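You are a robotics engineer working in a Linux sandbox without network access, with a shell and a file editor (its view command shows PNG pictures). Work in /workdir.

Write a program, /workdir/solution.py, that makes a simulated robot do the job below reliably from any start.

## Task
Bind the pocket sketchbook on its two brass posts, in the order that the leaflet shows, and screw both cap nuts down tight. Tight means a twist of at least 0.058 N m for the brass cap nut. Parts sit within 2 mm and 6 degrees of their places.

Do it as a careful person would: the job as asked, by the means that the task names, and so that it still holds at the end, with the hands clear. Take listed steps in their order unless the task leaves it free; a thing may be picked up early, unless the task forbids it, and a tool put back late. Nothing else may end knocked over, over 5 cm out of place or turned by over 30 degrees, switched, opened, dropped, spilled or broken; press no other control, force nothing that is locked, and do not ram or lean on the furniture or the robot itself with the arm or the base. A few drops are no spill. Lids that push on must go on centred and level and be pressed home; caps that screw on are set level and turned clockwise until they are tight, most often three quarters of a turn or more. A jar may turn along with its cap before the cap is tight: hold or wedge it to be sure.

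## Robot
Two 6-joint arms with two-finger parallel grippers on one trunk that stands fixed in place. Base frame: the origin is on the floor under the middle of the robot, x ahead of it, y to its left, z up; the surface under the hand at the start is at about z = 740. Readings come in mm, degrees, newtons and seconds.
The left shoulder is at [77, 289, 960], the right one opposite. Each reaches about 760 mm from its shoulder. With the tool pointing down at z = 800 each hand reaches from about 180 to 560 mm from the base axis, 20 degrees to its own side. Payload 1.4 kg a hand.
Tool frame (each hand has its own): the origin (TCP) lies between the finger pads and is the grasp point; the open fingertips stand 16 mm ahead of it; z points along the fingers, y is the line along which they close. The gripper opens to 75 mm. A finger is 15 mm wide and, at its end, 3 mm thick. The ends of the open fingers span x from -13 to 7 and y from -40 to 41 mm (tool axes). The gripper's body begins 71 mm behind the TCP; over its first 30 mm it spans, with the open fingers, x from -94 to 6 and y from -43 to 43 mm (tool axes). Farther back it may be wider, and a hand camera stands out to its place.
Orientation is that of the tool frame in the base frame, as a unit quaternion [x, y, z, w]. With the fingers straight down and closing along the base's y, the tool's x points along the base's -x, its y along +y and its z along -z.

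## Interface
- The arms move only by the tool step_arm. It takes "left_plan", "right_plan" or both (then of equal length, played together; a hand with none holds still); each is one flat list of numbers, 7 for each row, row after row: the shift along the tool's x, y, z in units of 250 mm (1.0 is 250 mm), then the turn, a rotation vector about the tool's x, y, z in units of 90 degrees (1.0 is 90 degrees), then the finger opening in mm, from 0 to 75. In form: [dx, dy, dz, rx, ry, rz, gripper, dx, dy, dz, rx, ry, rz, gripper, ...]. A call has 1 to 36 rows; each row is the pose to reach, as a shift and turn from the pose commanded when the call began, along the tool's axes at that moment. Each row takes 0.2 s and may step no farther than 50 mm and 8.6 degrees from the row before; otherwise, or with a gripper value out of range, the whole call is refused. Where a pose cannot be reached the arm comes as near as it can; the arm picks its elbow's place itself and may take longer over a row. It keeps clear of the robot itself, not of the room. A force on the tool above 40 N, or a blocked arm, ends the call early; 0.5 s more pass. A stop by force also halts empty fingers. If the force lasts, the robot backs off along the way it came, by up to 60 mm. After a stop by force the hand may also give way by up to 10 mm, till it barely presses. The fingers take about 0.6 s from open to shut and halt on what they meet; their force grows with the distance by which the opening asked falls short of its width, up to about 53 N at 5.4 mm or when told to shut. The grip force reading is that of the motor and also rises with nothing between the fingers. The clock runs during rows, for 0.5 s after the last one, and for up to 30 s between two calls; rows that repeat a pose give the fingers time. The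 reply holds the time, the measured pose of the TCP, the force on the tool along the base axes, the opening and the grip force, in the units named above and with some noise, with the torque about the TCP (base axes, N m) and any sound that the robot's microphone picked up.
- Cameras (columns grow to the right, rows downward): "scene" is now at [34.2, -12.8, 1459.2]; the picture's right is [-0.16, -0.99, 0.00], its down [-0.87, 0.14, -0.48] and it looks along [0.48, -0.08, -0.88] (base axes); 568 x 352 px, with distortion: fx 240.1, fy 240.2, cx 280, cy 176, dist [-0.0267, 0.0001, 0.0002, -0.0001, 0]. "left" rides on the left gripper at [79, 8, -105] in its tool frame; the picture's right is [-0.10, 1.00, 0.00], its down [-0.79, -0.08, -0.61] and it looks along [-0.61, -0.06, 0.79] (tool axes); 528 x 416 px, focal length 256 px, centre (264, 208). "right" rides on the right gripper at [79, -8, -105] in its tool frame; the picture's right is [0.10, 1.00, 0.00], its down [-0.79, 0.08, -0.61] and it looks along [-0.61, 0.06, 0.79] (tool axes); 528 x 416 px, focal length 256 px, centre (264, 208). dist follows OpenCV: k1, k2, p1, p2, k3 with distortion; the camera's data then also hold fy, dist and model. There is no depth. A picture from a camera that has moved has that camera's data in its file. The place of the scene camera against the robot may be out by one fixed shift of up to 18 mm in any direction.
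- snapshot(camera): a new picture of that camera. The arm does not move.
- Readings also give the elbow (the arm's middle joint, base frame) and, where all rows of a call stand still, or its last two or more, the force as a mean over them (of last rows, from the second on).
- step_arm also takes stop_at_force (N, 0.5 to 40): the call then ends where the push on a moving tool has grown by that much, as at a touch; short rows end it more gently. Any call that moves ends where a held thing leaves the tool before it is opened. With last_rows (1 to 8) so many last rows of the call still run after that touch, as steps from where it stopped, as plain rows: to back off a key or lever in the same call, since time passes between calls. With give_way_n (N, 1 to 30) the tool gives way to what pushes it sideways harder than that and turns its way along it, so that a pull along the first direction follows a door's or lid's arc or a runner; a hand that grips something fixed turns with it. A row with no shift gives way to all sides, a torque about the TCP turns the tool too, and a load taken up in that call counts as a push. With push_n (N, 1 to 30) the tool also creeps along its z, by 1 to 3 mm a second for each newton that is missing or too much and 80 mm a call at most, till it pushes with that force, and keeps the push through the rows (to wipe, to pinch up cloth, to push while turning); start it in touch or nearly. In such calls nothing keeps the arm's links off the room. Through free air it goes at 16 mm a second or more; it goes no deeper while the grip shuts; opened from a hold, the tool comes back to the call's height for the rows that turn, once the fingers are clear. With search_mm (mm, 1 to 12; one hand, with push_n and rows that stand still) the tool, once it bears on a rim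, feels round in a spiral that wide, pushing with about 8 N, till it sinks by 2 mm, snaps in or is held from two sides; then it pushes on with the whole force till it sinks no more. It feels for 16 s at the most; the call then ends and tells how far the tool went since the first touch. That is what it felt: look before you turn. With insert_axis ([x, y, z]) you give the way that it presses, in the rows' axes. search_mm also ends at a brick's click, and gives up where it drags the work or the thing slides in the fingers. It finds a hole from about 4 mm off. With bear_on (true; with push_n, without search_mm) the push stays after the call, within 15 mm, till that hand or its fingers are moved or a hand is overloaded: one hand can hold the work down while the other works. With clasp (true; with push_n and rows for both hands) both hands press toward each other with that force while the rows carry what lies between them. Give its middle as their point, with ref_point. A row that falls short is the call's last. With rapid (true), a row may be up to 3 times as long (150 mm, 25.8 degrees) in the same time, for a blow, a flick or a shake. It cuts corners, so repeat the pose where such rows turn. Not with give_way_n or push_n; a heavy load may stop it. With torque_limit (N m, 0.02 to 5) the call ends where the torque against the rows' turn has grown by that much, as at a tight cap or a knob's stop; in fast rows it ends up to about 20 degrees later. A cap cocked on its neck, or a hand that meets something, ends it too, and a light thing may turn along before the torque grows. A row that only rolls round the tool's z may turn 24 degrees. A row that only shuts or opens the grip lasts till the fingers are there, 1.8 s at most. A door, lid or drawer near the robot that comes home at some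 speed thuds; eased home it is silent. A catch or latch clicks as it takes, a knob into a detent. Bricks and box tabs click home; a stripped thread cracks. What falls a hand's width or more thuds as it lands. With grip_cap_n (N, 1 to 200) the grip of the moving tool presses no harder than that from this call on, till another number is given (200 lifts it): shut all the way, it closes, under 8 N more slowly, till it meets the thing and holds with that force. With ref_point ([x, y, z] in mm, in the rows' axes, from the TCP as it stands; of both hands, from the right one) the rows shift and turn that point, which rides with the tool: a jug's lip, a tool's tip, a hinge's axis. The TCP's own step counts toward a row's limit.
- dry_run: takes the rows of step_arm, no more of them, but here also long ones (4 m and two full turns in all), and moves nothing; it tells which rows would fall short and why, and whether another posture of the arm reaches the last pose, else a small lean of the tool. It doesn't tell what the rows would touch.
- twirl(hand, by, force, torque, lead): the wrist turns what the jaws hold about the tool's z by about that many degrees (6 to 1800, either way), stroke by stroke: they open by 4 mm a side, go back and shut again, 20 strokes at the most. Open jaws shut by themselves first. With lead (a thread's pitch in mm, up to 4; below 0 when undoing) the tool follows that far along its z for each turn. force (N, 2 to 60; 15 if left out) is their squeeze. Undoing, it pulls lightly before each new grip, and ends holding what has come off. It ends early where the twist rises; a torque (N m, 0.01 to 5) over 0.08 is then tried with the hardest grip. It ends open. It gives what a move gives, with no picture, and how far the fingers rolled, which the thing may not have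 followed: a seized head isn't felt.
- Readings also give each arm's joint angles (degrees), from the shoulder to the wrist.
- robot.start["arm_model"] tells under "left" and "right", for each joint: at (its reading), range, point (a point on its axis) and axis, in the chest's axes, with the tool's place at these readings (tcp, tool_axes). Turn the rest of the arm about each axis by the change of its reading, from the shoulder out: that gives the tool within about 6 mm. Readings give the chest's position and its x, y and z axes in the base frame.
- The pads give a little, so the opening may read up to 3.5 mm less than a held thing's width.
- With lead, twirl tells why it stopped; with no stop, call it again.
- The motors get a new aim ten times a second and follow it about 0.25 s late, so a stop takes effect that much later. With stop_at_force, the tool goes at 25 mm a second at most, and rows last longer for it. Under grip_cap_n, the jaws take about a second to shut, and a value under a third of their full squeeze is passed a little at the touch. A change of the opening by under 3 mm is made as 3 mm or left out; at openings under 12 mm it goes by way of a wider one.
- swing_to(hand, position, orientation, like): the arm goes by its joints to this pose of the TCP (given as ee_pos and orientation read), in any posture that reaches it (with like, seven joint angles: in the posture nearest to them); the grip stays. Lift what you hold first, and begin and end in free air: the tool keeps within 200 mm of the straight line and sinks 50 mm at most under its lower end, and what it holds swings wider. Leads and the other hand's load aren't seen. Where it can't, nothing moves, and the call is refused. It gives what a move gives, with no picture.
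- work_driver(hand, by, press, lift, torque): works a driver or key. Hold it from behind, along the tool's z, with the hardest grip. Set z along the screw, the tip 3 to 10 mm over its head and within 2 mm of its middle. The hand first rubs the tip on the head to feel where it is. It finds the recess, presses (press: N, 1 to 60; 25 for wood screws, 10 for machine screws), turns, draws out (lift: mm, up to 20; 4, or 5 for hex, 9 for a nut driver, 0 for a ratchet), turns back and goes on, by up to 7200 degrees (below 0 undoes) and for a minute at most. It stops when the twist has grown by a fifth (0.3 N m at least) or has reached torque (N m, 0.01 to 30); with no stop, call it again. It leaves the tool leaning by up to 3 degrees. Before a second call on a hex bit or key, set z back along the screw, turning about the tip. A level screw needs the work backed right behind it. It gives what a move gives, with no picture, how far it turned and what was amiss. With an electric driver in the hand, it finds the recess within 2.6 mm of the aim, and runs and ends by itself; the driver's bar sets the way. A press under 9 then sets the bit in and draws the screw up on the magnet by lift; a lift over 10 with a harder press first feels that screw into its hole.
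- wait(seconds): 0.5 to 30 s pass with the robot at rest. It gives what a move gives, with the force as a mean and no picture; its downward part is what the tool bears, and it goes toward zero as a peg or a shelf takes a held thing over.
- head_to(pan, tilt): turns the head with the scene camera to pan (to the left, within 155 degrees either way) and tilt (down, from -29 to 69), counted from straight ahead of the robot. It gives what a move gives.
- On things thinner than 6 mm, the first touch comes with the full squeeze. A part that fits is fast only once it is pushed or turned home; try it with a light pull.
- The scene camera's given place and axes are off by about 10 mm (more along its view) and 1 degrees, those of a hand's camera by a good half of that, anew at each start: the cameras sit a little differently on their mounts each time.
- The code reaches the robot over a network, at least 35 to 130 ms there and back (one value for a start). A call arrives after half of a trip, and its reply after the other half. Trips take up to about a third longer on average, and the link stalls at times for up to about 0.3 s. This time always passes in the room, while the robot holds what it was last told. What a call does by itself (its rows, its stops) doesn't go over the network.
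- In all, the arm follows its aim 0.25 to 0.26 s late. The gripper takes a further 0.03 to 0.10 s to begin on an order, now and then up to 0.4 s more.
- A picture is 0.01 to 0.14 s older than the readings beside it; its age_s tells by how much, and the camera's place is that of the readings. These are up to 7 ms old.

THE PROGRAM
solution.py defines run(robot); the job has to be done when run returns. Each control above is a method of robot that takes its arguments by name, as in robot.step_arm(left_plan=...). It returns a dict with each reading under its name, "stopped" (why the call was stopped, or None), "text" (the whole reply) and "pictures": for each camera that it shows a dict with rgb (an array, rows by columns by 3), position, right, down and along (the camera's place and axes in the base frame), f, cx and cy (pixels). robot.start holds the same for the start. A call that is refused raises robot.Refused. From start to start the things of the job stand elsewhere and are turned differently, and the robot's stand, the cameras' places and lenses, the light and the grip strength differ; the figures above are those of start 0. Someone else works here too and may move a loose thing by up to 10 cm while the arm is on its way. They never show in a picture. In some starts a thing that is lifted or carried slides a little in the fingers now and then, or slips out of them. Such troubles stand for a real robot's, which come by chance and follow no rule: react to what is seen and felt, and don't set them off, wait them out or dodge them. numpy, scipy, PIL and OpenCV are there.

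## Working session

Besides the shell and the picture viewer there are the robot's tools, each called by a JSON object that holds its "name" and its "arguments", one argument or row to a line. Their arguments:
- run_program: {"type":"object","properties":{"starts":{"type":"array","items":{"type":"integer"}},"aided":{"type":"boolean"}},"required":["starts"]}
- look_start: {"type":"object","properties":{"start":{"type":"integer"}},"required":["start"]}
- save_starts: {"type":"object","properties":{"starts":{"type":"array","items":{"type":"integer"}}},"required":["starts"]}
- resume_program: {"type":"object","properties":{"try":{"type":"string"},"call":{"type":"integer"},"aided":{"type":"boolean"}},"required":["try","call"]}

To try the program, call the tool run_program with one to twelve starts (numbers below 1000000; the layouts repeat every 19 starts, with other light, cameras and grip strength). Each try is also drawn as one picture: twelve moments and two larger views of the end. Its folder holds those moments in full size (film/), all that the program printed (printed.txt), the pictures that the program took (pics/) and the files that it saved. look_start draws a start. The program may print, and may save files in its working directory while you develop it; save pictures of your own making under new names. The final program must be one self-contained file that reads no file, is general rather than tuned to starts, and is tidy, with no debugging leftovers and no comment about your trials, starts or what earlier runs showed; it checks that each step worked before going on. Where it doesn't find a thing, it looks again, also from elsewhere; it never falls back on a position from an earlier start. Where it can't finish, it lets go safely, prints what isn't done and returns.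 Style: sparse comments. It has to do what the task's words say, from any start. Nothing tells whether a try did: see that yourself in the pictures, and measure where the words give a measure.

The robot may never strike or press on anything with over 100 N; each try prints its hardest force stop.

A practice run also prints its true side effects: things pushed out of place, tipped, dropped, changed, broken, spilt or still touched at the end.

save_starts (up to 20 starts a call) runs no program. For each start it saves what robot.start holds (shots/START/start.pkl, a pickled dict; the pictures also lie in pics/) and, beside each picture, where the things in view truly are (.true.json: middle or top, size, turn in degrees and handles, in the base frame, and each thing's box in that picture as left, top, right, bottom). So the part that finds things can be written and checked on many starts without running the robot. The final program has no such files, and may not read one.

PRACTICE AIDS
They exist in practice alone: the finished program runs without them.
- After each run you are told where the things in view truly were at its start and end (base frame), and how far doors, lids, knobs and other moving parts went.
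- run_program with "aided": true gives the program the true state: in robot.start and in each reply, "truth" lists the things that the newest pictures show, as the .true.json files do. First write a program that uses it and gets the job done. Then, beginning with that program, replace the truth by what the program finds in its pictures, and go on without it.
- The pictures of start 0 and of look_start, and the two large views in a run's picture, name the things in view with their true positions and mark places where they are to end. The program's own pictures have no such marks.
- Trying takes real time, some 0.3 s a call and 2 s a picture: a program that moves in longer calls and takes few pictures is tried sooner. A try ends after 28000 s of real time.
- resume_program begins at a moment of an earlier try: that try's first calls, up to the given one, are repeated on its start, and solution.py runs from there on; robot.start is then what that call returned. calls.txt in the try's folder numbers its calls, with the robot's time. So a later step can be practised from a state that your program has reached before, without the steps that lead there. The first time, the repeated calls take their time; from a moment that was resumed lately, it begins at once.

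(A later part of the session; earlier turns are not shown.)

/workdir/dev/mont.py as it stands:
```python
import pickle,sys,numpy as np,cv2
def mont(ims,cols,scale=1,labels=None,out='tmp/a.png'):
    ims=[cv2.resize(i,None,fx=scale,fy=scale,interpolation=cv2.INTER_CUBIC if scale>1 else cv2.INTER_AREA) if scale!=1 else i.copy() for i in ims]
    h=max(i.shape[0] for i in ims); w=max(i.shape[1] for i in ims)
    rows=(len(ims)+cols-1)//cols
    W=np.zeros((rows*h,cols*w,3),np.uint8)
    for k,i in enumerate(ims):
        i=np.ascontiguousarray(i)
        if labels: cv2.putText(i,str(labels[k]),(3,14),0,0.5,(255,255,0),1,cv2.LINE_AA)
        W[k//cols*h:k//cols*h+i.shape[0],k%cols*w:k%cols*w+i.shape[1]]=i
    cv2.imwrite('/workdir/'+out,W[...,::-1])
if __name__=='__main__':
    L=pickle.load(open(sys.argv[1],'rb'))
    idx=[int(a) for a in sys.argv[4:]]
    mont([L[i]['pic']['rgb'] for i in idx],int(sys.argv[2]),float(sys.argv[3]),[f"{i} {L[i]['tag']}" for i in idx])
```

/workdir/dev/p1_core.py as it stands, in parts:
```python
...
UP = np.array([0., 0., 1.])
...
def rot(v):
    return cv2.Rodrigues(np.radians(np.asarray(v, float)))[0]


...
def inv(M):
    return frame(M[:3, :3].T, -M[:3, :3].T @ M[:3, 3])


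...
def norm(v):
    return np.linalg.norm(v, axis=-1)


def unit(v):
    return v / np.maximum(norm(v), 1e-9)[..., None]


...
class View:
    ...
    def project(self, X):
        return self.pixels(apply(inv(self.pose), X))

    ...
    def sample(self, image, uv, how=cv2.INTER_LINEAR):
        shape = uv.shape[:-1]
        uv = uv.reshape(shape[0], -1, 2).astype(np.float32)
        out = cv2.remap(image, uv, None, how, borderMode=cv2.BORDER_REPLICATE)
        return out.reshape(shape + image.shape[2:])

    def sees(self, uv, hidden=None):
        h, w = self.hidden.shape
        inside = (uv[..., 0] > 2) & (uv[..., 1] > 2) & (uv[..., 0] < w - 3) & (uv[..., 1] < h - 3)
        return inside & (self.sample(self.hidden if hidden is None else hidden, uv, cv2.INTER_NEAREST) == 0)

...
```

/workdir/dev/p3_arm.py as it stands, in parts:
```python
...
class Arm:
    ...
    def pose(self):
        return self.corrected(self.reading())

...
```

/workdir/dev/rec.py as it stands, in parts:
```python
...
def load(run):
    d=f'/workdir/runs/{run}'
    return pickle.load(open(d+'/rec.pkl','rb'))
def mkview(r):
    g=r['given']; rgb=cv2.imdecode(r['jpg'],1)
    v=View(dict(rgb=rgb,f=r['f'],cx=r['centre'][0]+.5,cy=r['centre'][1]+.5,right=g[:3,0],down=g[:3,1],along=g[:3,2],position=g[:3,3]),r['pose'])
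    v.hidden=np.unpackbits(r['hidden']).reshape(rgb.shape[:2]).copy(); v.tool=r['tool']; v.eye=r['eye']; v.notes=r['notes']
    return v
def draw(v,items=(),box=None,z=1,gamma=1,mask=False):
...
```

{"name": "run_program", "arguments": {
  "starts": [0,6,10,1,13,19,25,3],
  "aided": true
}}

```text
start 0: the program ran to its end; ended at 132 s after 60 calls; force stops 0; side effects: none; picture: runs/026_start0/film.png
truly, at the start (base frame, mm): sketchbook back middle [506.0, -27.0, 762.0], turned 121.0 degrees; black page block middle [481.0, -415.0, 759.0], turned 0.0 degrees; orange divider middle [495.0, 270.0, 756.0], turned 2.0 degrees; kraft page block middle [487.0, 354.0, 759.0], turned 2.0 degrees; pink divider middle [486.0, -330.0, 756.0], turned 0.0 degrees; white page block middle [484.0, -245.0, 759.0], turned 180.0 degrees; painted cover middle [494.0, 185.0, 757.0], turned 2.0 degrees; brass cap nut middle [300.0, 167.0, 748.0], turned -88.0 degrees; brass cap nut middle [372.0, -216.0, 752.0], turned -91.0 degrees; cover board middle [461.0, 269.0, 747.0], turned -88.0 degrees; pages board middle [452.0, -330.0, 747.0], turned -90.0 degrees
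truly, at the end (base frame, mm): sketchbook back middle [506.0, -27.0, 762.0], turned 121.0 degrees; black page block middle [481.0, -415.0, 759.0], turned 0.0 degrees; orange divider middle [495.0, 270.0, 756.0], turned 2.0 degrees; kraft page block middle [487.0, 354.0, 759.0], turned 2.0 degrees; pink divider middle [486.0, -330.0, 756.0], turned 0.0 degrees; white page block middle [484.0, -245.0, 759.0], turned 180.0 degrees; painted cover middle [494.0, 185.0, 757.0], turned 2.0 degrees; brass cap nut middle [300.0, 167.0, 748.0], turned -88.0 degrees; brass cap nut middle [372.0, -216.0, 752.0], turned -91.0 degrees; pages board middle [452.0, -330.0, 747.0], turned -90.0 degrees; cover board middle [461.0, 269.0, 747.0], turned -88.0 degrees; binding leaflet middle [763.0, -42.0, 873.0], turned -84.0 degrees
p0 c3 calibrate left 0.98 [ 6.55  7.85  3.    0.09 -0.08 -0.46]
p1 c4   level left [0.67 0.73] -2.36 had [0. 0. 0.]
p2 c6   level left [0.32 0.34] 1.1 had [ 0.56  0.56 -2.35]
p3 c8   level left [ 0.62 -0.3 ] 0.62 had [ 0.93  0.07 -1.69]
p4 c10   level left [ 0.32 -0.38] -0.11 had [ 1.25 -0.07 -1.5 ]
p5 c13 calibrate right 0.99 [ 6.23  2.5   2.3  -0.19 -0.47 -0.24]
p6 c14   level right [-1.04  0.74] -0.82 had [0. 0. 0.]
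p7 c16   level right [-1.03  0.42] 0.32 had [-0.85  0.56 -1.28]
p8 c18   level right [-0.78 -0.37] -1.0 had [-1.52 -0.27 -1.19]
p9 c20   level right [-0.17 -0.59] -0.79 had [-1.85 -0.43 -1.74]
p9 c20   found pink divider [ 481. -329.  758.] 0.91
p9 c20   found white page block [ 485. -245.  765.] 0.92
p9 c20   found black page block [ 481. -414.  762.] 0.69
p9 c20   found orange divider [490. 268. 758.] 0.87
p9 c20   found back [501. -23. 744.] 0.93
p9 c20   found painted cover [491. 180. 757.] 0.88
p9 c20   found kraft page block [488. 353. 762.] 0.82
p9 c20 nuts 1.36@366,-211 1.27@294,158 0.07@322,464 0.06@403,470 0.05@298,189 0.04@222,343
CKPT 20 t 45.2

start 6: the program ran to its end; ended at 126 s after 58 calls; force stops 0; side effects: none; picture: runs/026_start6/film.png
truly, at the start (base frame, mm): sketchbook back middle [530.0, 15.0, 762.0], turned -122.0 degrees; black page block middle [531.0, -365.0, 759.0], turned 0.0 degrees; orange divider middle [511.0, 292.0, 756.0], turned 0.0 degrees; kraft page block middle [506.0, 377.0, 759.0], turned 0.0 degrees; pink divider middle [536.0, -280.0, 756.0], turned 0.0 degrees; white page block middle [534.0, -195.0, 759.0], turned -180.0 degrees; painted cover middle [506.0, 207.0, 757.0], turned 0.0 degrees; brass cap nut middle [397.0, 342.0, 752.0], turned 98.0 degrees; brass cap nut middle [414.0, -149.0, 749.0], turned 148.0 degrees; cover board middle [477.0, 292.0, 747.0], turned -90.0 degrees; pages board middle [502.0, -280.0, 747.0], turned -90.0 degrees
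truly, at the end (base frame, mm): sketchbook back middle [530.0, 15.0, 762.0], turned -122.0 degrees; black page block middle [531.0, -365.0, 759.0], turned 0.0 degrees; orange divider middle [511.0, 292.0, 756.0], turned 0.0 degrees; kraft page block middle [506.0, 377.0, 759.0], turned 0.0 degrees; pink divider middle [536.0, -280.0, 756.0], turned 0.0 degrees; white page block middle [534.0, -195.0, 759.0], turned -180.0 degrees; painted cover middle [506.0, 207.0, 757.0], turned 0.0 degrees; brass cap nut middle [397.0, 342.0, 752.0], turned 98.0 degrees; brass cap nut middle [414.0, -149.0, 749.0], turned 148.0 degrees; cover board middle [477.0, 292.0, 747.0], turned -90.0 degrees; pages board middle [502.0, -280.0, 747.0], turned -90.0 degrees
p0 c3 calibrate left 1.0 [-3.92  0.73 -7.16 -0.31 -0.11 -0.15]
p1 c4   level left [-0.34  2.89] -1.71 had [0. 0. 0.]
p2 c6   level left [-0.16  0.94] 0.49 had [-0.12  2.39 -4.14]
p3 c8   level left [1.27 0.23] -2.21 had [ 1.55  2.2  -4.09]
p5 c13 calibrate right 1.0 [ -0.32   1.53 -12.83   0.34  -0.37  -0.48]
p6 c14   level right [-2.21 -0.17] -1.85 had [0. 0. 0.]
p7 c16   level right [-0.58  0.19] -1.25 had [-1.7  -0.23 -1.2 ]
p8 c18   level right [-0.31 -0.45] 1.54 had [-1.49 -1.29 -2.07]
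p9 c20   found black page block [ 528. -361.  764.] 0.86
p9 c20   found pink divider [ 531. -277.  757.] 0.91
p9 c20   found back [527.  17. 742.] 0.93
p9 c20   found painted cover [503. 194. 757.] 0.91
p9 c20   found white page block [ 532. -193.  765.] 0.85
p9 c20   found kraft page block [508. 378. 764.] 0.64
p9 c20   found orange divider [507. 293. 759.] 0.87
p9 c20 nuts 1.38@407,-143 0.97@401,343 0.20@285,120 0.16@434,262 0.12@304,-69 0.10@250,368
CKPT 20 t 42.8

start 10: the program crashed; ended at 54 s after 24 calls; force stops 0; side effects: none; picture: runs/026_start10/film.png
truly, at the start (base frame, mm): sketchbook back middle [366.0, 22.0, 762.0], turned -31.0 degrees; black page block middle [381.0, -365.0, 759.0], turned 0.0 degrees; orange divider middle [417.0, 282.0, 756.0], turned -2.0 degrees; kraft page block middle [415.0, 367.0, 759.0], turned -2.0 degrees; pink divider middle [386.0, -280.0, 756.0], turned 0.0 degrees; white page block middle [384.0, -195.0, 759.0], turned 180.0 degrees; painted cover middle [409.0, 197.0, 757.0], turned -2.0 degrees; brass cap nut middle [225.0, 266.0, 749.0], turned 144.0 degrees; brass cap nut middle [256.0, -357.0, 752.0], turned -33.0 degrees; cover board middle [383.0, 283.0, 747.0], turned -92.0 degrees; pages board middle [352.0, -280.0, 747.0], turned -90.0 degrees; binding leaflet middle [682.0, 26.0, 873.0], turned -98.0 degrees
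truly, at the end (base frame, mm): sketchbook back middle [366.0, 22.0, 762.0], turned -31.0 degrees; black page block middle [381.0, -365.0, 759.0], turned 0.0 degrees; orange divider middle [417.0, 282.0, 756.0], turned -2.0 degrees; kraft page block middle [415.0, 367.0, 759.0], turned -2.0 degrees; pink divider middle [386.0, -280.0, 756.0], turned 0.0 degrees; white page block middle [384.0, -195.0, 759.0], turned 180.0 degrees; painted cover middle [409.0, 197.0, 757.0], turned -2.0 degrees; brass cap nut middle [225.0, 266.0, 749.0], turned 144.0 degrees; brass cap nut middle [256.0, -357.0, 752.0], turned -33.0 degrees; cover board middle [383.0, 283.0, 747.0], turned -92.0 degrees; pages board middle [352.0, -280.0, 747.0], turned -90.0 degrees
p0 c3 calibrate left 0.99 [-0.21  0.73 -0.32  0.16 -0.35 -0.57]
p1 c4   level left [ 1.63 -2.46] 2.83 had [0. 0. 0.]
p2 c6   level left [ 0.67 -0.86] -1.34 had [ 1.24 -2.18  4.16]
p3 c8   level left [ 0.18 -0.6 ] -1.27 had [-0.3  -2.9   3.34]
p4 c10   level left [-0.48 -0.36] -0.39 had [-0.23 -3.3   0.11]
p5 c13 calibrate right 1.0 [ 3.19  4.27 -3.79  0.24  0.09 -0.15]
p6 c14   level right [-0.76 -3.4 ] -0.86 had [0. 0. 0.]
p7 c16   level right [0.34 0.36] 1.57 had [-0.47 -3.03  1.93]
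p8 c18   level right [ 0.92 -0.27] -0.65 had [ 1.57 -2.13  2.79]
p9 c20   level right [-0.25 -0.38] 0.1 had [ 2.13 -2.32 -0.01]
p9 c20   found pink divider [ 378. -280.  758.] 0.93
p9 c20   found back [365.  16. 744.] 0.95
p9 c20   found black page block [ 384. -365.  763.] 0.88
p9 c20   found white page block [ 377. -195.  762.] 0.95
p9 c20   found orange divider [411. 280. 760.] 0.91
p9 c20   found kraft page block [412. 364. 762.] 0.81
p9 c20   found painted cover [404. 207. 757.] 0.92
p9 c20 nuts 0.70@224,259 0.65@258,-356 0.13@330,322 0.05@201,-392 0.05@162,-64 0.02@265,526
CKPT 20 t 44.8
p9 c20   HALT row 5 (row 5: the arm would meet the robot's body; short by 21.0 mm and 2.0 degrees)
p9 c20   HALT row 1 (row 1: the arm would meet the robot's body; short by 8.0 mm and 1.0 degrees)
p9 c20   HALT row 1 (row 1: the arm would meet the robot's body; short by 8.0 mm and 1.0 degrees)
Traceback (most recent call last):
  File "solution.py", line 1245, in run
    job.travel(arm,G)
    ~~~~~~~~~~^^^^^^^
  File "solution.py", line 945, in travel
    arm.go(goal, within=within)
    ~~~~~~^^^^^^^^^^^^^^^^^^^^^
  File "solution.py", line 709, in go
    raise Trouble(f'the {self.side} arm does not reach its goal')
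<run_path>.Trouble: the left arm does not reach its goal

start 1: the program ran to its end; ended at 128 s after 59 calls; force stops 0; side effects: none; picture: runs/026_start1/film.png
truly, at the start (base frame, mm): sketchbook back middle [520.0, -113.0, 762.0], turned 154.0 degrees; black page block middle [481.0, -465.0, 759.0], turned 0.0 degrees; orange divider middle [498.0, 201.0, 756.0], turned 5.0 degrees; kraft page block middle [485.0, 285.0, 759.0], turned 5.0 degrees; pink divider middle [486.0, -380.0, 756.0], turned 0.0 degrees; white page block middle [484.0, -295.0, 759.0], turned 180.0 degrees; painted cover middle [502.0, 116.0, 757.0], turned 5.0 degrees; brass cap nut middle [296.0, 160.0, 746.0], turned -167.0 degrees; brass cap nut middle [403.0, -242.0, 746.0], turned -95.0 degrees; pages board middle [452.0, -380.0, 747.0], turned -90.0 degrees; cover board middle [464.0, 198.0, 747.0], turned -85.0 degrees
truly, at the end (base frame, mm): sketchbook back middle [520.0, -113.0, 762.0], turned 154.0 degrees; black page block middle [481.0, -465.0, 759.0], turned 0.0 degrees; orange divider middle [498.0, 201.0, 756.0], turned 5.0 degrees; kraft page block middle [485.0, 285.0, 759.0], turned 5.0 degrees; pink divider middle [486.0, -380.0, 756.0], turned 0.0 degrees; white page block middle [484.0, -295.0, 759.0], turned 180.0 degrees; painted cover middle [502.0, 116.0, 757.0], turned 5.0 degrees; brass cap nut middle [296.0, 160.0, 746.0], turned -167.0 degrees; brass cap nut middle [403.0, -242.0, 746.0], turned -95.0 degrees; pages board middle [452.0, -380.0, 747.0], turned -90.0 degrees; cover board middle [464.0, 198.0, 747.0], turned -85.0 degrees; binding leaflet middle [749.0, -48.0, 873.0], turned -89.0 degrees
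p0 c3 calibrate left 0.9 [-6.16  2.96  2.51  0.06  0.02 -0.22]
p1 c4   level left [0.1  1.51] 5.79 had [0. 0. 0.]
p2 c6   level left [0.19 0.3 ] 1.6 had [0.16 1.26 2.69]
p3 c8   level left [-0.6  -2.23] -5.13 had [0.99 0.89 3.69]
p4 c10   level left [ 0.58 -1.29] -2.71 had [ 0.78 -0.16  1.98]
p5 c13 calibrate right 0.99 [-2.86 -2.58 -1.82  0.29  0.35  0.49]
p6 c14   level right [ 0.49 -0.02] -2.61 had [0. 0. 0.]
p7 c16   level right [0.37 0.38] 1.21 had [ 0.39  0.01 -1.9 ]
p8 c18   level right [-1.25 -0.24] -3.33 had [ 0.38  0.48 -1.28]
p9 c20   found white page block [ 484. -294.  764.] 0.9
p9 c20   found pink divider [ 483. -379.  758.] 0.84
p9 c20   found black page block [ 484. -464.  763.] 0.68
p9 c20   found back [ 518. -106.  744.] 0.92
p9 c20   found orange divider [484. 196. 758.] 0.88
p9 c20   found painted cover [500. 123. 759.] 0.84
p9 c20   found kraft page block [472. 281. 763.] 0.84
p9 c20 nuts 1.20@401,-232 0.57@286,152 0.16@421,227 0.10@403,394 0.06@567,216 0.05@220,332
CKPT 20 t 42.8

start 13: the program ran to its end; ended at 133 s after 60 calls; force stops 0; side effects: none; picture: runs/026_start13/film.png
truly, at the start (base frame, mm): sketchbook back middle [455.0, -66.0, 762.0], turned 16.0 degrees; black page block middle [531.0, -365.0, 759.0], turned 0.0 degrees; orange divider middle [532.0, 301.0, 756.0], turned 12.0 degrees; kraft page block middle [509.0, 383.0, 759.0], turned 12.0 degrees; pink divider middle [536.0, -280.0, 756.0], turned 0.0 degrees; white page block middle [534.0, -195.0, 759.0], turned 180.0 degrees; painted cover middle [545.0, 217.0, 757.0], turned 12.0 degrees; brass cap nut middle [406.0, 164.0, 752.0], turned -98.0 degrees; brass cap nut middle [571.0, -438.0, 746.0], turned -101.0 degrees; pages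 board middle [502.0, -280.0, 747.0], turned -90.0 degrees; cover board middle [499.0, 294.0, 747.0], turned -78.0 degrees
truly, at the end (base frame, mm): sketchbook back middle [455.0, -66.0, 762.0], turned 16.0 degrees; black page block middle [531.0, -365.0, 759.0], turned 0.0 degrees; orange divider middle [532.0, 301.0, 756.0], turned 12.0 degrees; kraft page block middle [509.0, 383.0, 759.0], turned 12.0 degrees; pink divider middle [536.0, -280.0, 756.0], turned 0.0 degrees; white page block middle [534.0, -195.0, 759.0], turned 180.0 degrees; painted cover middle [545.0, 217.0, 757.0], turned 12.0 degrees; brass cap nut middle [406.0, 164.0, 752.0], turned -98.0 degrees; brass cap nut middle [571.0, -438.0, 746.0], turned -101.0 degrees; cover board middle [499.0, 294.0, 747.0], turned -78.0 degrees; pages board middle [502.0, -280.0, 747.0], turned -90.0 degrees
p0 c3 calibrate left 0.97 [ 2.32 -3.22 -1.12  0.08 -0.71 -0.5 ]
p1 c4   level left [1.16 0.54] 10.86 had [0. 0. 0.]
p2 c6   level left [ 0.81 -1.31] -1.88 had [0.93 0.4  7.16]
p3 c8   level left [-0.84 -2.26] -1.1 had [ 0.97 -1.03  6.43]
p4 c10   level left [-1.04 -0.33] 0.36 had [ 0.58 -2.19  4.63]
p5 c13 calibrate right 0.98 [ 1.47  0.6  -8.69 -0.31 -0.07 -0.  ]
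p6 c14   level right [0.95 3.48] -6.31 had [0. 0. 0.]
p7 c16   level right [0.45 2.42] -0.48 had [ 0.53  2.87 -8.14]
p8 c18   level right [-1.29  0.8 ] 1.31 had [-1.93  3.47 -9.31]
p9 c20   level right [ 0.24 -2.21] -5.11 had [-2.67  3.95 -5.34]
p9 c20   found back [452. -39. 744.] 0.95
p9 c20   found pink divider [ 537. -279.  761.] 0.91
p9 c20   found white page block [ 535. -195.  768.] 0.84
p9 c20   found orange divider [517. 294. 757.] 0.85
p9 c20   found kraft page block [495. 376. 762.] 0.81
p9 c20   found black page block [ 535. -363.  768.] 0.64
p9 c20   found painted cover [538. 210. 755.] 0.84
p9 c20 nuts 1.02@400,157 0.12@460,318 0.11@235,354 0.10@298,-81 0.10@564,-399 0.07@282,-339
CKPT 20 t 43.3

start 19: the program ran to its end; ended at 136 s after 61 calls; force stops 0; side effects: none; picture: runs/026_start19/film.png
truly, at the start (base frame, mm): sketchbook back middle [506.0, -27.0, 762.0], turned 121.0 degrees; black page block middle [481.0, -415.0, 759.0], turned 0.0 degrees; orange divider middle [495.0, 270.0, 756.0], turned 2.0 degrees; kraft page block middle [487.0, 354.0, 759.0], turned 2.0 degrees; pink divider middle [486.0, -330.0, 756.0], turned 0.0 degrees; white page block middle [484.0, -245.0, 759.0], turned 180.0 degrees; painted cover middle [494.0, 185.0, 757.0], turned 2.0 degrees; brass cap nut middle [300.0, 167.0, 748.0], turned -88.0 degrees; brass cap nut middle [372.0, -216.0, 752.0], turned -91.0 degrees; pages board middle [452.0, -330.0, 747.0], turned -90.0 degrees; cover board middle [461.0, 269.0, 747.0], turned -88.0 degrees
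truly, at the end (base frame, mm): sketchbook back middle [506.0, -27.0, 762.0], turned 121.0 degrees; black page block middle [481.0, -415.0, 759.0], turned 0.0 degrees; orange divider middle [495.0, 270.0, 756.0], turned 2.0 degrees; kraft page block middle [487.0, 354.0, 759.0], turned 2.0 degrees; pink divider middle [486.0, -330.0, 756.0], turned 0.0 degrees; white page block middle [484.0, -245.0, 759.0], turned 180.0 degrees; painted cover middle [494.0, 185.0, 757.0], turned 2.0 degrees; brass cap nut middle [300.0, 167.0, 748.0], turned -88.0 degrees; brass cap nut middle [372.0, -216.0, 752.0], turned -91.0 degrees; pages board middle [452.0, -330.0, 747.0], turned -90.0 degrees; cover board middle [461.0, 269.0, 747.0], turned -88.0 degrees; binding leaflet middle [763.0, -42.0, 873.0], turned -84.0 degrees
p0 c3 calibrate left 0.98 [ 0.84  4.21 -7.25  0.29  0.28  0.03]
p1 c4   level left [0.62 0.62] -0.02 had [0. 0. 0.]
p2 c6   level left [0.46 0.28] -0.13 had [ 0.52  0.48 -0.57]
p3 c8   level left [ 0.57 -0.27] -0.06 had [ 0.97  0.01 -0.74]
p4 c10   level left [ 0.23 -0.32] 0.38 had [ 1.26 -0.14 -0.68]
p5 c13 calibrate right 0.98 [-3.82 -4.   -9.36 -0.04  0.08  0.04]
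p6 c14   level right [-1.47  0.09] -5.07 had [0. 0. 0.]
p7 c16   level right [-0.99  0.29] 1.16 had [-1.2  -0.02 -3.88]
p8 c18   level right [-0.97 -0.2 ] 1.05 had [-1.28 -0.99 -3.17]
p9 c20   level right [ 0.26 -0.29] 3.03 had [-1.7  -1.06 -3.91]
p9 c20   found pink divider [ 482. -330.  758.] 0.91
p9 c20   found white page block [ 484. -246.  765.] 0.92
p9 c20   found black page block [ 483. -415.  760.] 0.81
p9 c20   found back [504. -22. 742.] 0.94
p9 c20   found orange divider [490. 268. 759.] 0.87
p9 c20   found painted cover [491. 179. 758.] 0.87
p9 c20   found kraft page block [488. 353. 763.] 0.83
p9 c20 nuts 1.14@294,161 1.12@367,-210 0.07@241,-108 0.07@359,443 0.05@231,346 0.05@231,80
CKPT 20 t 45.3

start 25: the program ran to its end; ended at 123 s after 58 calls; force stops 0; side effects: none; picture: runs/026_start25/film.png
truly, at the start (base frame, mm): sketchbook back middle [530.0, 15.0, 762.0], turned -122.0 degrees; black page block middle [531.0, -365.0, 759.0], turned 0.0 degrees; orange divider middle [511.0, 292.0, 756.0], turned 0.0 degrees; kraft page block middle [506.0, 377.0, 759.0], turned 0.0 degrees; pink divider middle [536.0, -280.0, 756.0], turned 0.0 degrees; white page block middle [534.0, -195.0, 759.0], turned -180.0 degrees; painted cover middle [506.0, 207.0, 757.0], turned 0.0 degrees; brass cap nut middle [397.0, 342.0, 752.0], turned 98.0 degrees; brass cap nut middle [414.0, -149.0, 749.0], turned 148.0 degrees; cover board middle [477.0, 292.0, 747.0], turned -90.0 degrees; pages board middle [502.0, -280.0, 747.0], turned -90.0 degrees
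truly, at the end (base frame, mm): sketchbook back middle [530.0, 15.0, 762.0], turned -122.0 degrees; black page block middle [531.0, -365.0, 759.0], turned 0.0 degrees; orange divider middle [511.0, 292.0, 756.0], turned 0.0 degrees; kraft page block middle [506.0, 377.0, 759.0], turned 0.0 degrees; pink divider middle [536.0, -280.0, 756.0], turned 0.0 degrees; white page block middle [534.0, -195.0, 759.0], turned -180.0 degrees; painted cover middle [506.0, 207.0, 757.0], turned 0.0 degrees; brass cap nut middle [397.0, 342.0, 752.0], turned 98.0 degrees; brass cap nut middle [414.0, -149.0, 749.0], turned 148.0 degrees; cover board middle [477.0, 292.0, 747.0], turned -90.0 degrees; pages board middle [502.0, -280.0, 747.0], turned -90.0 degrees
p0 c3 calibrate left 1.0 [ 0.88  2.65 -3.89  0.2   0.12  0.08]
p1 c4   level left [-0.66  2.42] 0.68 had [0. 0. 0.]
p2 c6   level left [0.1  1.02] -0.28 had [-0.36  2.02 -1.95]
p3 c8   level left [1.02 0.24] -0.51 had [ 1.33  2.09 -2.46]
p5 c13 calibrate right 0.99 [ 2.46  4.3   5.62  0.21 -0.1  -0.12]
p6 c14   level right [-2.44 -0.17] -0.7 had [0. 0. 0.]
p7 c16   level right [-1.02  0.37] -2.91 had [-1.82 -0.24 -0.37]
p8 c18   level right [-0.36 -0.37] 0.26 had [-1.9  -1.4  -2.35]
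p9 c20   found black page block [ 529. -362.  763.] 0.84
p9 c20   found back [527.  -0. 747.] 0.94
p9 c20   found white page block [ 519. -198.  771.] 0.84
p9 c20   found kraft page block [509. 378. 764.] 0.78
p9 c20   found pink divider [ 530. -278.  757.] 0.91
p9 c20   found painted cover [503. 193. 758.] 0.86
p9 c20   found orange divider [507. 293. 761.] 0.88
p9 c20 nuts 0.87@402,342 0.75@407,-143 0.10@248,365 0.06@359,500 0.06@408,481 0.05@580,261
CKPT 20 t 43.0

start 3: the program crashed; ended at 47 s after 24 calls; force stops 0; side effects: none; picture: runs/026_start3/film.png
truly, at the start (base frame, mm): sketchbook back middle [354.0, 16.0, 762.0], turned -97.0 degrees; black page block middle [381.0, -415.0, 759.0], turned 0.0 degrees; orange divider middle [410.0, 274.0, 756.0], turned -3.0 degrees; kraft page block middle [409.0, 359.0, 759.0], turned -3.0 degrees; pink divider middle [386.0, -330.0, 756.0], turned 0.0 degrees; white page block middle [384.0, -245.0, 759.0], turned 180.0 degrees; painted cover middle [401.0, 189.0, 757.0], turned -3.0 degrees; brass cap nut middle [225.0, 163.0, 752.0], turned 101.0 degrees; brass cap nut middle [245.0, -250.0, 752.0], turned -121.0 degrees; pages board middle [352.0, -330.0, 747.0], turned -90.0 degrees; cover board middle [376.0, 275.0, 747.0], turned -93.0 degrees; binding leaflet middle [681.0, 42.0, 873.0], turned -86.0 degrees
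truly, at the end (base frame, mm): sketchbook back middle [354.0, 16.0, 762.0], turned -97.0 degrees; black page block middle [381.0, -415.0, 759.0], turned 0.0 degrees; orange divider middle [410.0, 274.0, 756.0], turned -3.0 degrees; kraft page block middle [409.0, 359.0, 759.0], turned -3.0 degrees; pink divider middle [386.0, -330.0, 756.0], turned 0.0 degrees; white page block middle [384.0, -245.0, 759.0], turned 180.0 degrees; painted cover middle [401.0, 189.0, 757.0], turned -3.0 degrees; brass cap nut middle [225.0, 163.0, 752.0], turned 101.0 degrees; brass cap nut middle [245.0, -250.0, 752.0], turned -121.0 degrees; pages board middle [352.0, -330.0, 747.0], turned -90.0 degrees; cover board middle [376.0, 275.0, 747.0], turned -93.0 degrees
p0 c3 calibrate left 0.98 [ 7.32 -5.63 -9.52  0.05 -0.11  0.03]
p1 c4   level left [-0.42 -1.11] 0.54 had [0. 0. 0.]
p2 c6   level left [ 0.12 -0.1 ] 0.38 had [-0.42 -0.93  1.36]
p3 c8   level left [ 0.32 -0.01] -1.93 had [-0.87 -0.5   1.6 ]
p4 c10   level left [-0.14 -0.33] -0.73 had [-0.72 -0.52  0.31]
p5 c13 calibrate right 0.86 [-7.51 -0.79  6.55  0.19 -0.    0.06]
p7 c16 calibrate right 0.98 [-7.58 -0.66  6.64  0.28  0.01  0.04]
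p8 c17   level right [-0.8   0.21] -1.83 had [0. 0. 0.]
p9 c19   level right [-1.13 -0.01] -1.25 had [-0.69 -0.29 -1.66]
p10 c21   level right [-0.73 -0.25] -0.54 had [-1.29 -0.32 -2.14]
p10 c21   found back [355.  17. 745.] 0.93
p10 c21   found pink divider [ 383. -329.  759.] 0.87
p10 c21   found white page block [ 385. -245.  765.] 0.91
p10 c21   found orange divider [405. 274. 759.] 0.92
p10 c21   found black page block [ 386. -415.  760.] 0.72
p10 c21   found painted cover [403. 189. 759.] 0.91
p10 c21   found kraft page block [408. 359. 763.] 0.8
p10 c21 nuts 0.56@242,-246 0.50@225,160 0.15@398,56 0.11@297,466 0.09@343,479 0.07@359,109
CKPT 21 t 41.0
p10 c21   HALT row 8 (row 8: the arm would meet the robot's body; short by 11.0 mm and 1.0 degrees)
p10 c21   HALT row 1 (row 1: the arm would meet the robot's body; short by 5.0 mm and 0.0 degrees)
p10 c21   HALT row 1 (row 1: the arm would meet the robot's body; short by 6.0 mm and 1.0 degrees)
Traceback (most recent call last):
  File "solution.py", line 1245, in run
    job.travel(arm,G)
    ~~~~~~~~~~^^^^^^^
  File "solution.py", line 945, in travel
    arm.go(goal, within=within)
    ~~~~~~^^^^^^^^^^^^^^^^^^^^^
  File "solution.py", line 709, in go
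    raise Trouble(f'the {self.side} arm does not reach its goal')
<run_path>.Trouble: the right arm does not reach its goal
```

```bash
cd /workdir; cat > dev/t_nutpics.py <<'E'
from rec import *
ims=[];lab=[]
for run,sel in (('026_start0',1),('026_start19',0),('026_start6',0),('026_start25',1),('026_start1',0),('026_start0',0)):
    R=load(run); V=[(i,mkview(r)) for i,r in enumerate(R) if any(t=='truth' for t,k in r['notes'])]
    X0=V[0][1].notes[0][1]['X']
    G=[[a for a in V if norm(a[1].notes[0][1]['X']-X0)<50],[a for a in V if norm(a[1].notes[0][1]['X']-X0)>=50]][sel]
    for i,v in (G+[G[-1]]*6)[:6]:
        u=v.project(v.notes[0][1]['X']).astype(int)
        ims.append(draw(v,(),(u[0]-26,u[1]-26,u[0]+26,u[1]+26),4,.8)); lab.append(f'{run[9:]}:{i}')
mont(ims,6,1,lab)
E
cd dev; python3 t_nutpics.py
```

```text
(no output)
```

View /workdir/tmp/a.png

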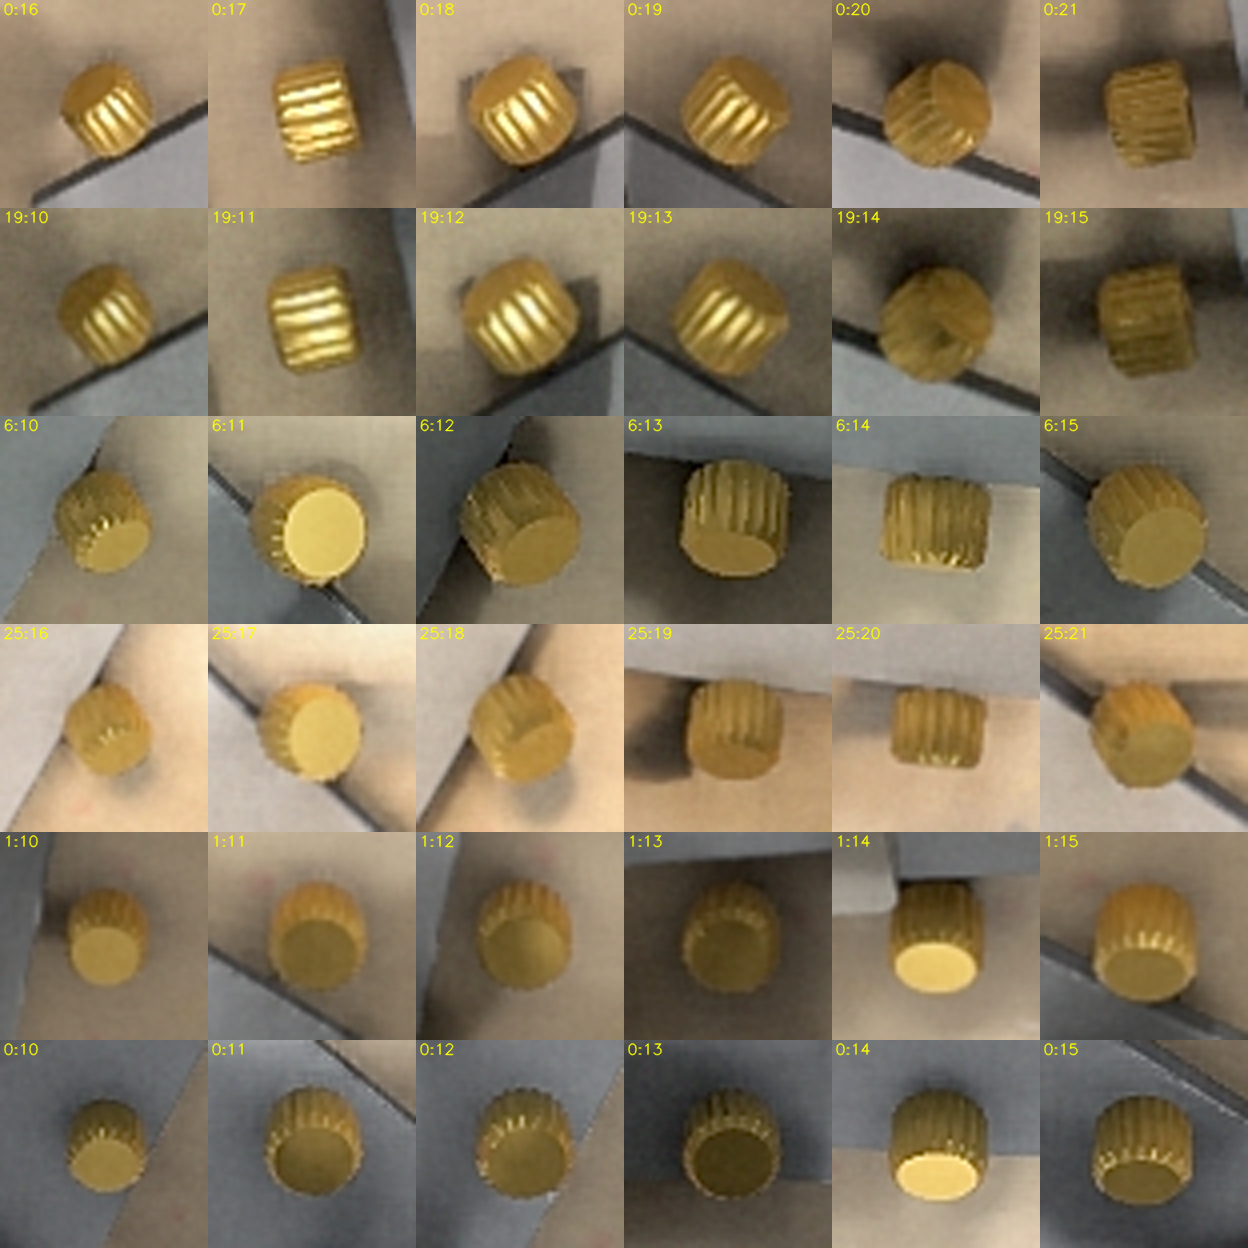

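```bash
cd /workdir; cat > dev/t_axis.py <<'E'
from rec import *
import time
def yellowness(view):
    log = np.log(cv2.GaussianBlur(view.rgb, (0, 0), .6) + 10)
    return .7 * log[..., 0] + 1.3 * log[..., 1] - 2 * log[..., 2]
AXES = np.array([rot((0, 0, a)) @ rot((0, t, 0)) @ UP for t in range(0, 91, 6)
                 for a in np.linspace(0, 360, 1 + int(60 * np.sin(np.radians(t))), endpoint=False)])
import os
PROFILE=eval(os.environ.get('PR','((7.5,4.7),(6.2,6))'))
def sight_nut(view, X):
    ray = unit(X - view.pose[:3, 3])
    across = unit(np.cross(ray, view.pose[:3, 0]))
    dirs = np.array([rot(a * ray) @ across for a in np.arange(0, 360, 7.5)])
    radii, yellow = np.arange(2, 15, .15), yellowness(view)
    for wide in (4,4,2,1.5,1.5):
        uv = view.project(X + radii[:, None] * dirs[:, None])
        profile = view.sample(yellow, uv, cv2.INTER_CUBIC)
        fall = -cv2.GaussianBlur(np.gradient(profile, axis=1), (0, 0), 2, sigmaY=.5)
        fall *= np.exp(-.5 * ((radii - 8.1) / wide) ** 2)**.5
        r = radii[fall.argmax(1)]
        odd = (r - np.roll(r, 24)) / 2
        w = fall.max(1) * view.sees(uv).all(1)
        w = np.minimum(w / np.median(w), 1); w = w * np.roll(w, 24)
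        d = np.zeros(3)
        for _ in range(5):
            k = w / (1 + ((odd - dirs @ d) / .5) ** 2)
            d = np.linalg.lstsq(dirs * k[:, None], odd * k, rcond=1e-6)[0]
        X = X + d
    c = abs(AXES @ dirs.T)
    support = np.max([a * np.sqrt(1 - c * c) + b * c for a, b in PROFILE], 0)
    model = (support[:, None] / np.maximum(dirs @ dirs.T, 1e-3)).min(2)
    miss = r - dirs @ d - model
    off = np.median(miss, 1, keepdims=True)
    cost = (w * np.log(1 + ((miss - off) / .2) ** 2)).sum(1) / w.sum() + (off[:, 0] / .8) ** 2
    return X, cost, off, X-d + r[:, None] * dirs, np.median(fall.max(1))
if __name__=='__main__':
  ims=[];lab=[]
  for run in ('026_start0','026_start19','026_start6','026_start25','026_start1','026_start13'):
    R=load(run); V=[(i,mkview(r)) for i,r in enumerate(R) if any(t=='truth' for t,k in r['notes'])]
    X0=V[0][1].notes[0][1]['X']
    for G in [[a for a in V if norm(a[1].notes[0][1]['X']-X0)<50],[a for a in V if norm(a[1].notes[0][1]['X']-X0)>=50]]:
        C=[];rays=[];offs=[]
        for i,v in G:
            X,cost,off,P,st=sight_nut(v,v.notes[0][1]['X']); C.append(cost); rays.append((v.pose[:3,3],unit(X-v.pose[:3,3]))); offs.append(off[cost.argmin(),0])
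            u=v.project(X).astype(int)
            ims.append(draw(v,[(inv(v.pose),P)],(u[0]-22,u[1]-22,u[0]+22,u[1]+22),3,.8)); lab.append(f'{run[9:]}:{i}')
        t=sorted(G[0][1].notes[0][1]['t'],key=lambda t:norm(np.array(t['centre'])-X))[0]
        def ang(c):
            a=AXES[c.argmin()]; return '%d/%d(%.2f,%.2f)'%(np.degrees(np.arccos(a[2])).round(),np.degrees(np.arctan2(a[1],a[0])),c.min(),c[0])
        def tri(idx):
            A=[np.eye(3)-np.outer(rays[i][1],rays[i][1]) for i in idx]
            return np.linalg.solve(sum(A),sum(a@rays[i][0] for a,i in zip(A,idx)))[2].round(1)
        n=len(C)
        print(run[4:],t['tilt'],t['centre'][2],'all',ang(sum(C)/n),'01',ang((C[0]+C[1])/2),'13',ang((C[1]+C[min(3,n-1)])/2),'z',tri([0,1]),tri([0,2]),tri([1,2]),tri([1,min(3,n-1)]),'off',np.array(offs))
  mont(ims[:72],9,1,lab)
E
cd dev; python3 t_axis.py
```

```text
start0 0 752.0 all 12/-110(1.06,1.10) 01 12/110(1.07,1.17) 13 18/132(1.00,1.20) z 750.6 754.8 750.8 751.1 off [ 0.03 -0.14  0.04  0.   -0.19  0.1 ]
start0 90 748.0 all 78/176(1.02,1.57) 01 78/176(0.76,2.11) 13 78/176(0.76,2.04) z 748.6 753.2 748.3 747.0 off [-0.05 -0.1   0.24 -0.02 -0.   -0.08]
start19 90 748.0 all 78/176(1.03,1.89) 01 78/176(0.83,2.14) 13 78/176(0.68,2.09) z 750.0 751.5 750.2 747.6 off [-0.08 -0.23  0.16 -0.06  0.3   0.05]
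start19 0 752.0 all 12/-138(1.26,1.45) 01 12/138(1.07,1.21) 13 36/130(0.94,1.83) z 750.6 757.9 749.9 750.6 off [-0.06  0.01 -0.15 -0.06 -0.14  0.04]
start6 31 749.0 all 30/96(1.09,1.99) 01 30/96(0.77,2.07) 13 30/96(1.14,1.90) z 744.1 751.5 744.7 747.2 off [-0.23  0.08  0.15  0.09 -0.16  0.14]
start6 0 752.0 all 6/-102(0.81,0.82) 01 6/154(0.67,0.73) 13 6/-102(0.79,0.83) z 750.8 761.4 750.1 753.3 off [ 0.03 -0.    0.03 -0.06 -0.1  -0.12]
start25 0 752.0 all 6/154(0.83,0.86) 01 6/154(0.86,1.03) 13 18/-94(0.73,1.05) z 752.2 767.1 752.0 753.5 off [-0.01  0.05  0.04 -0.02 -0.05 -0.06]
start25 0 752.0 all 36/90(1.17,2.25) 01 30/108(0.92,2.15) 13 66/-163(1.03,2.11) z 743.9 751.2 744.2 744.4 off [ 0.02 -0.04  0.08  0.06 -0.3   0.11]
start1 0 746.0 all 12/-166(1.42,1.72) 01 18/132(1.10,1.73) 13 36/-90(1.23,2.20) z 743.3 753.2 744.2 743.7 off [-0.02 -0.22 -0.1  -0.23 -0.39 -0.11]
start1 0 746.0 all 0/0(1.43,1.43) 01 6/51(1.28,1.40) 13 24/72(1.00,1.42) z 746.9 746.7 747.8 747.6 off [-0.25 -0.32  0.09 -0.13 -0.22 -0.15]
start13 0 752.0 all 6/-102(0.80,0.84) 01 6/154(0.90,1.12) 13 18/-113(0.81,1.03) z 751.3 740.4 754.4 752.9 off [ 0.05 -0.05  0.25  0.02 -0.18 -0.06]
start13 0 752.0 all 72/155(4.06,4.95) 01 78/-140(3.60,4.47) 13 66/-65(2.99,4.07) z 750.7 723.8 756.8 752.0 off [ 0.17 -0.56  0.16  0.18 -0.72  0.33]
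```

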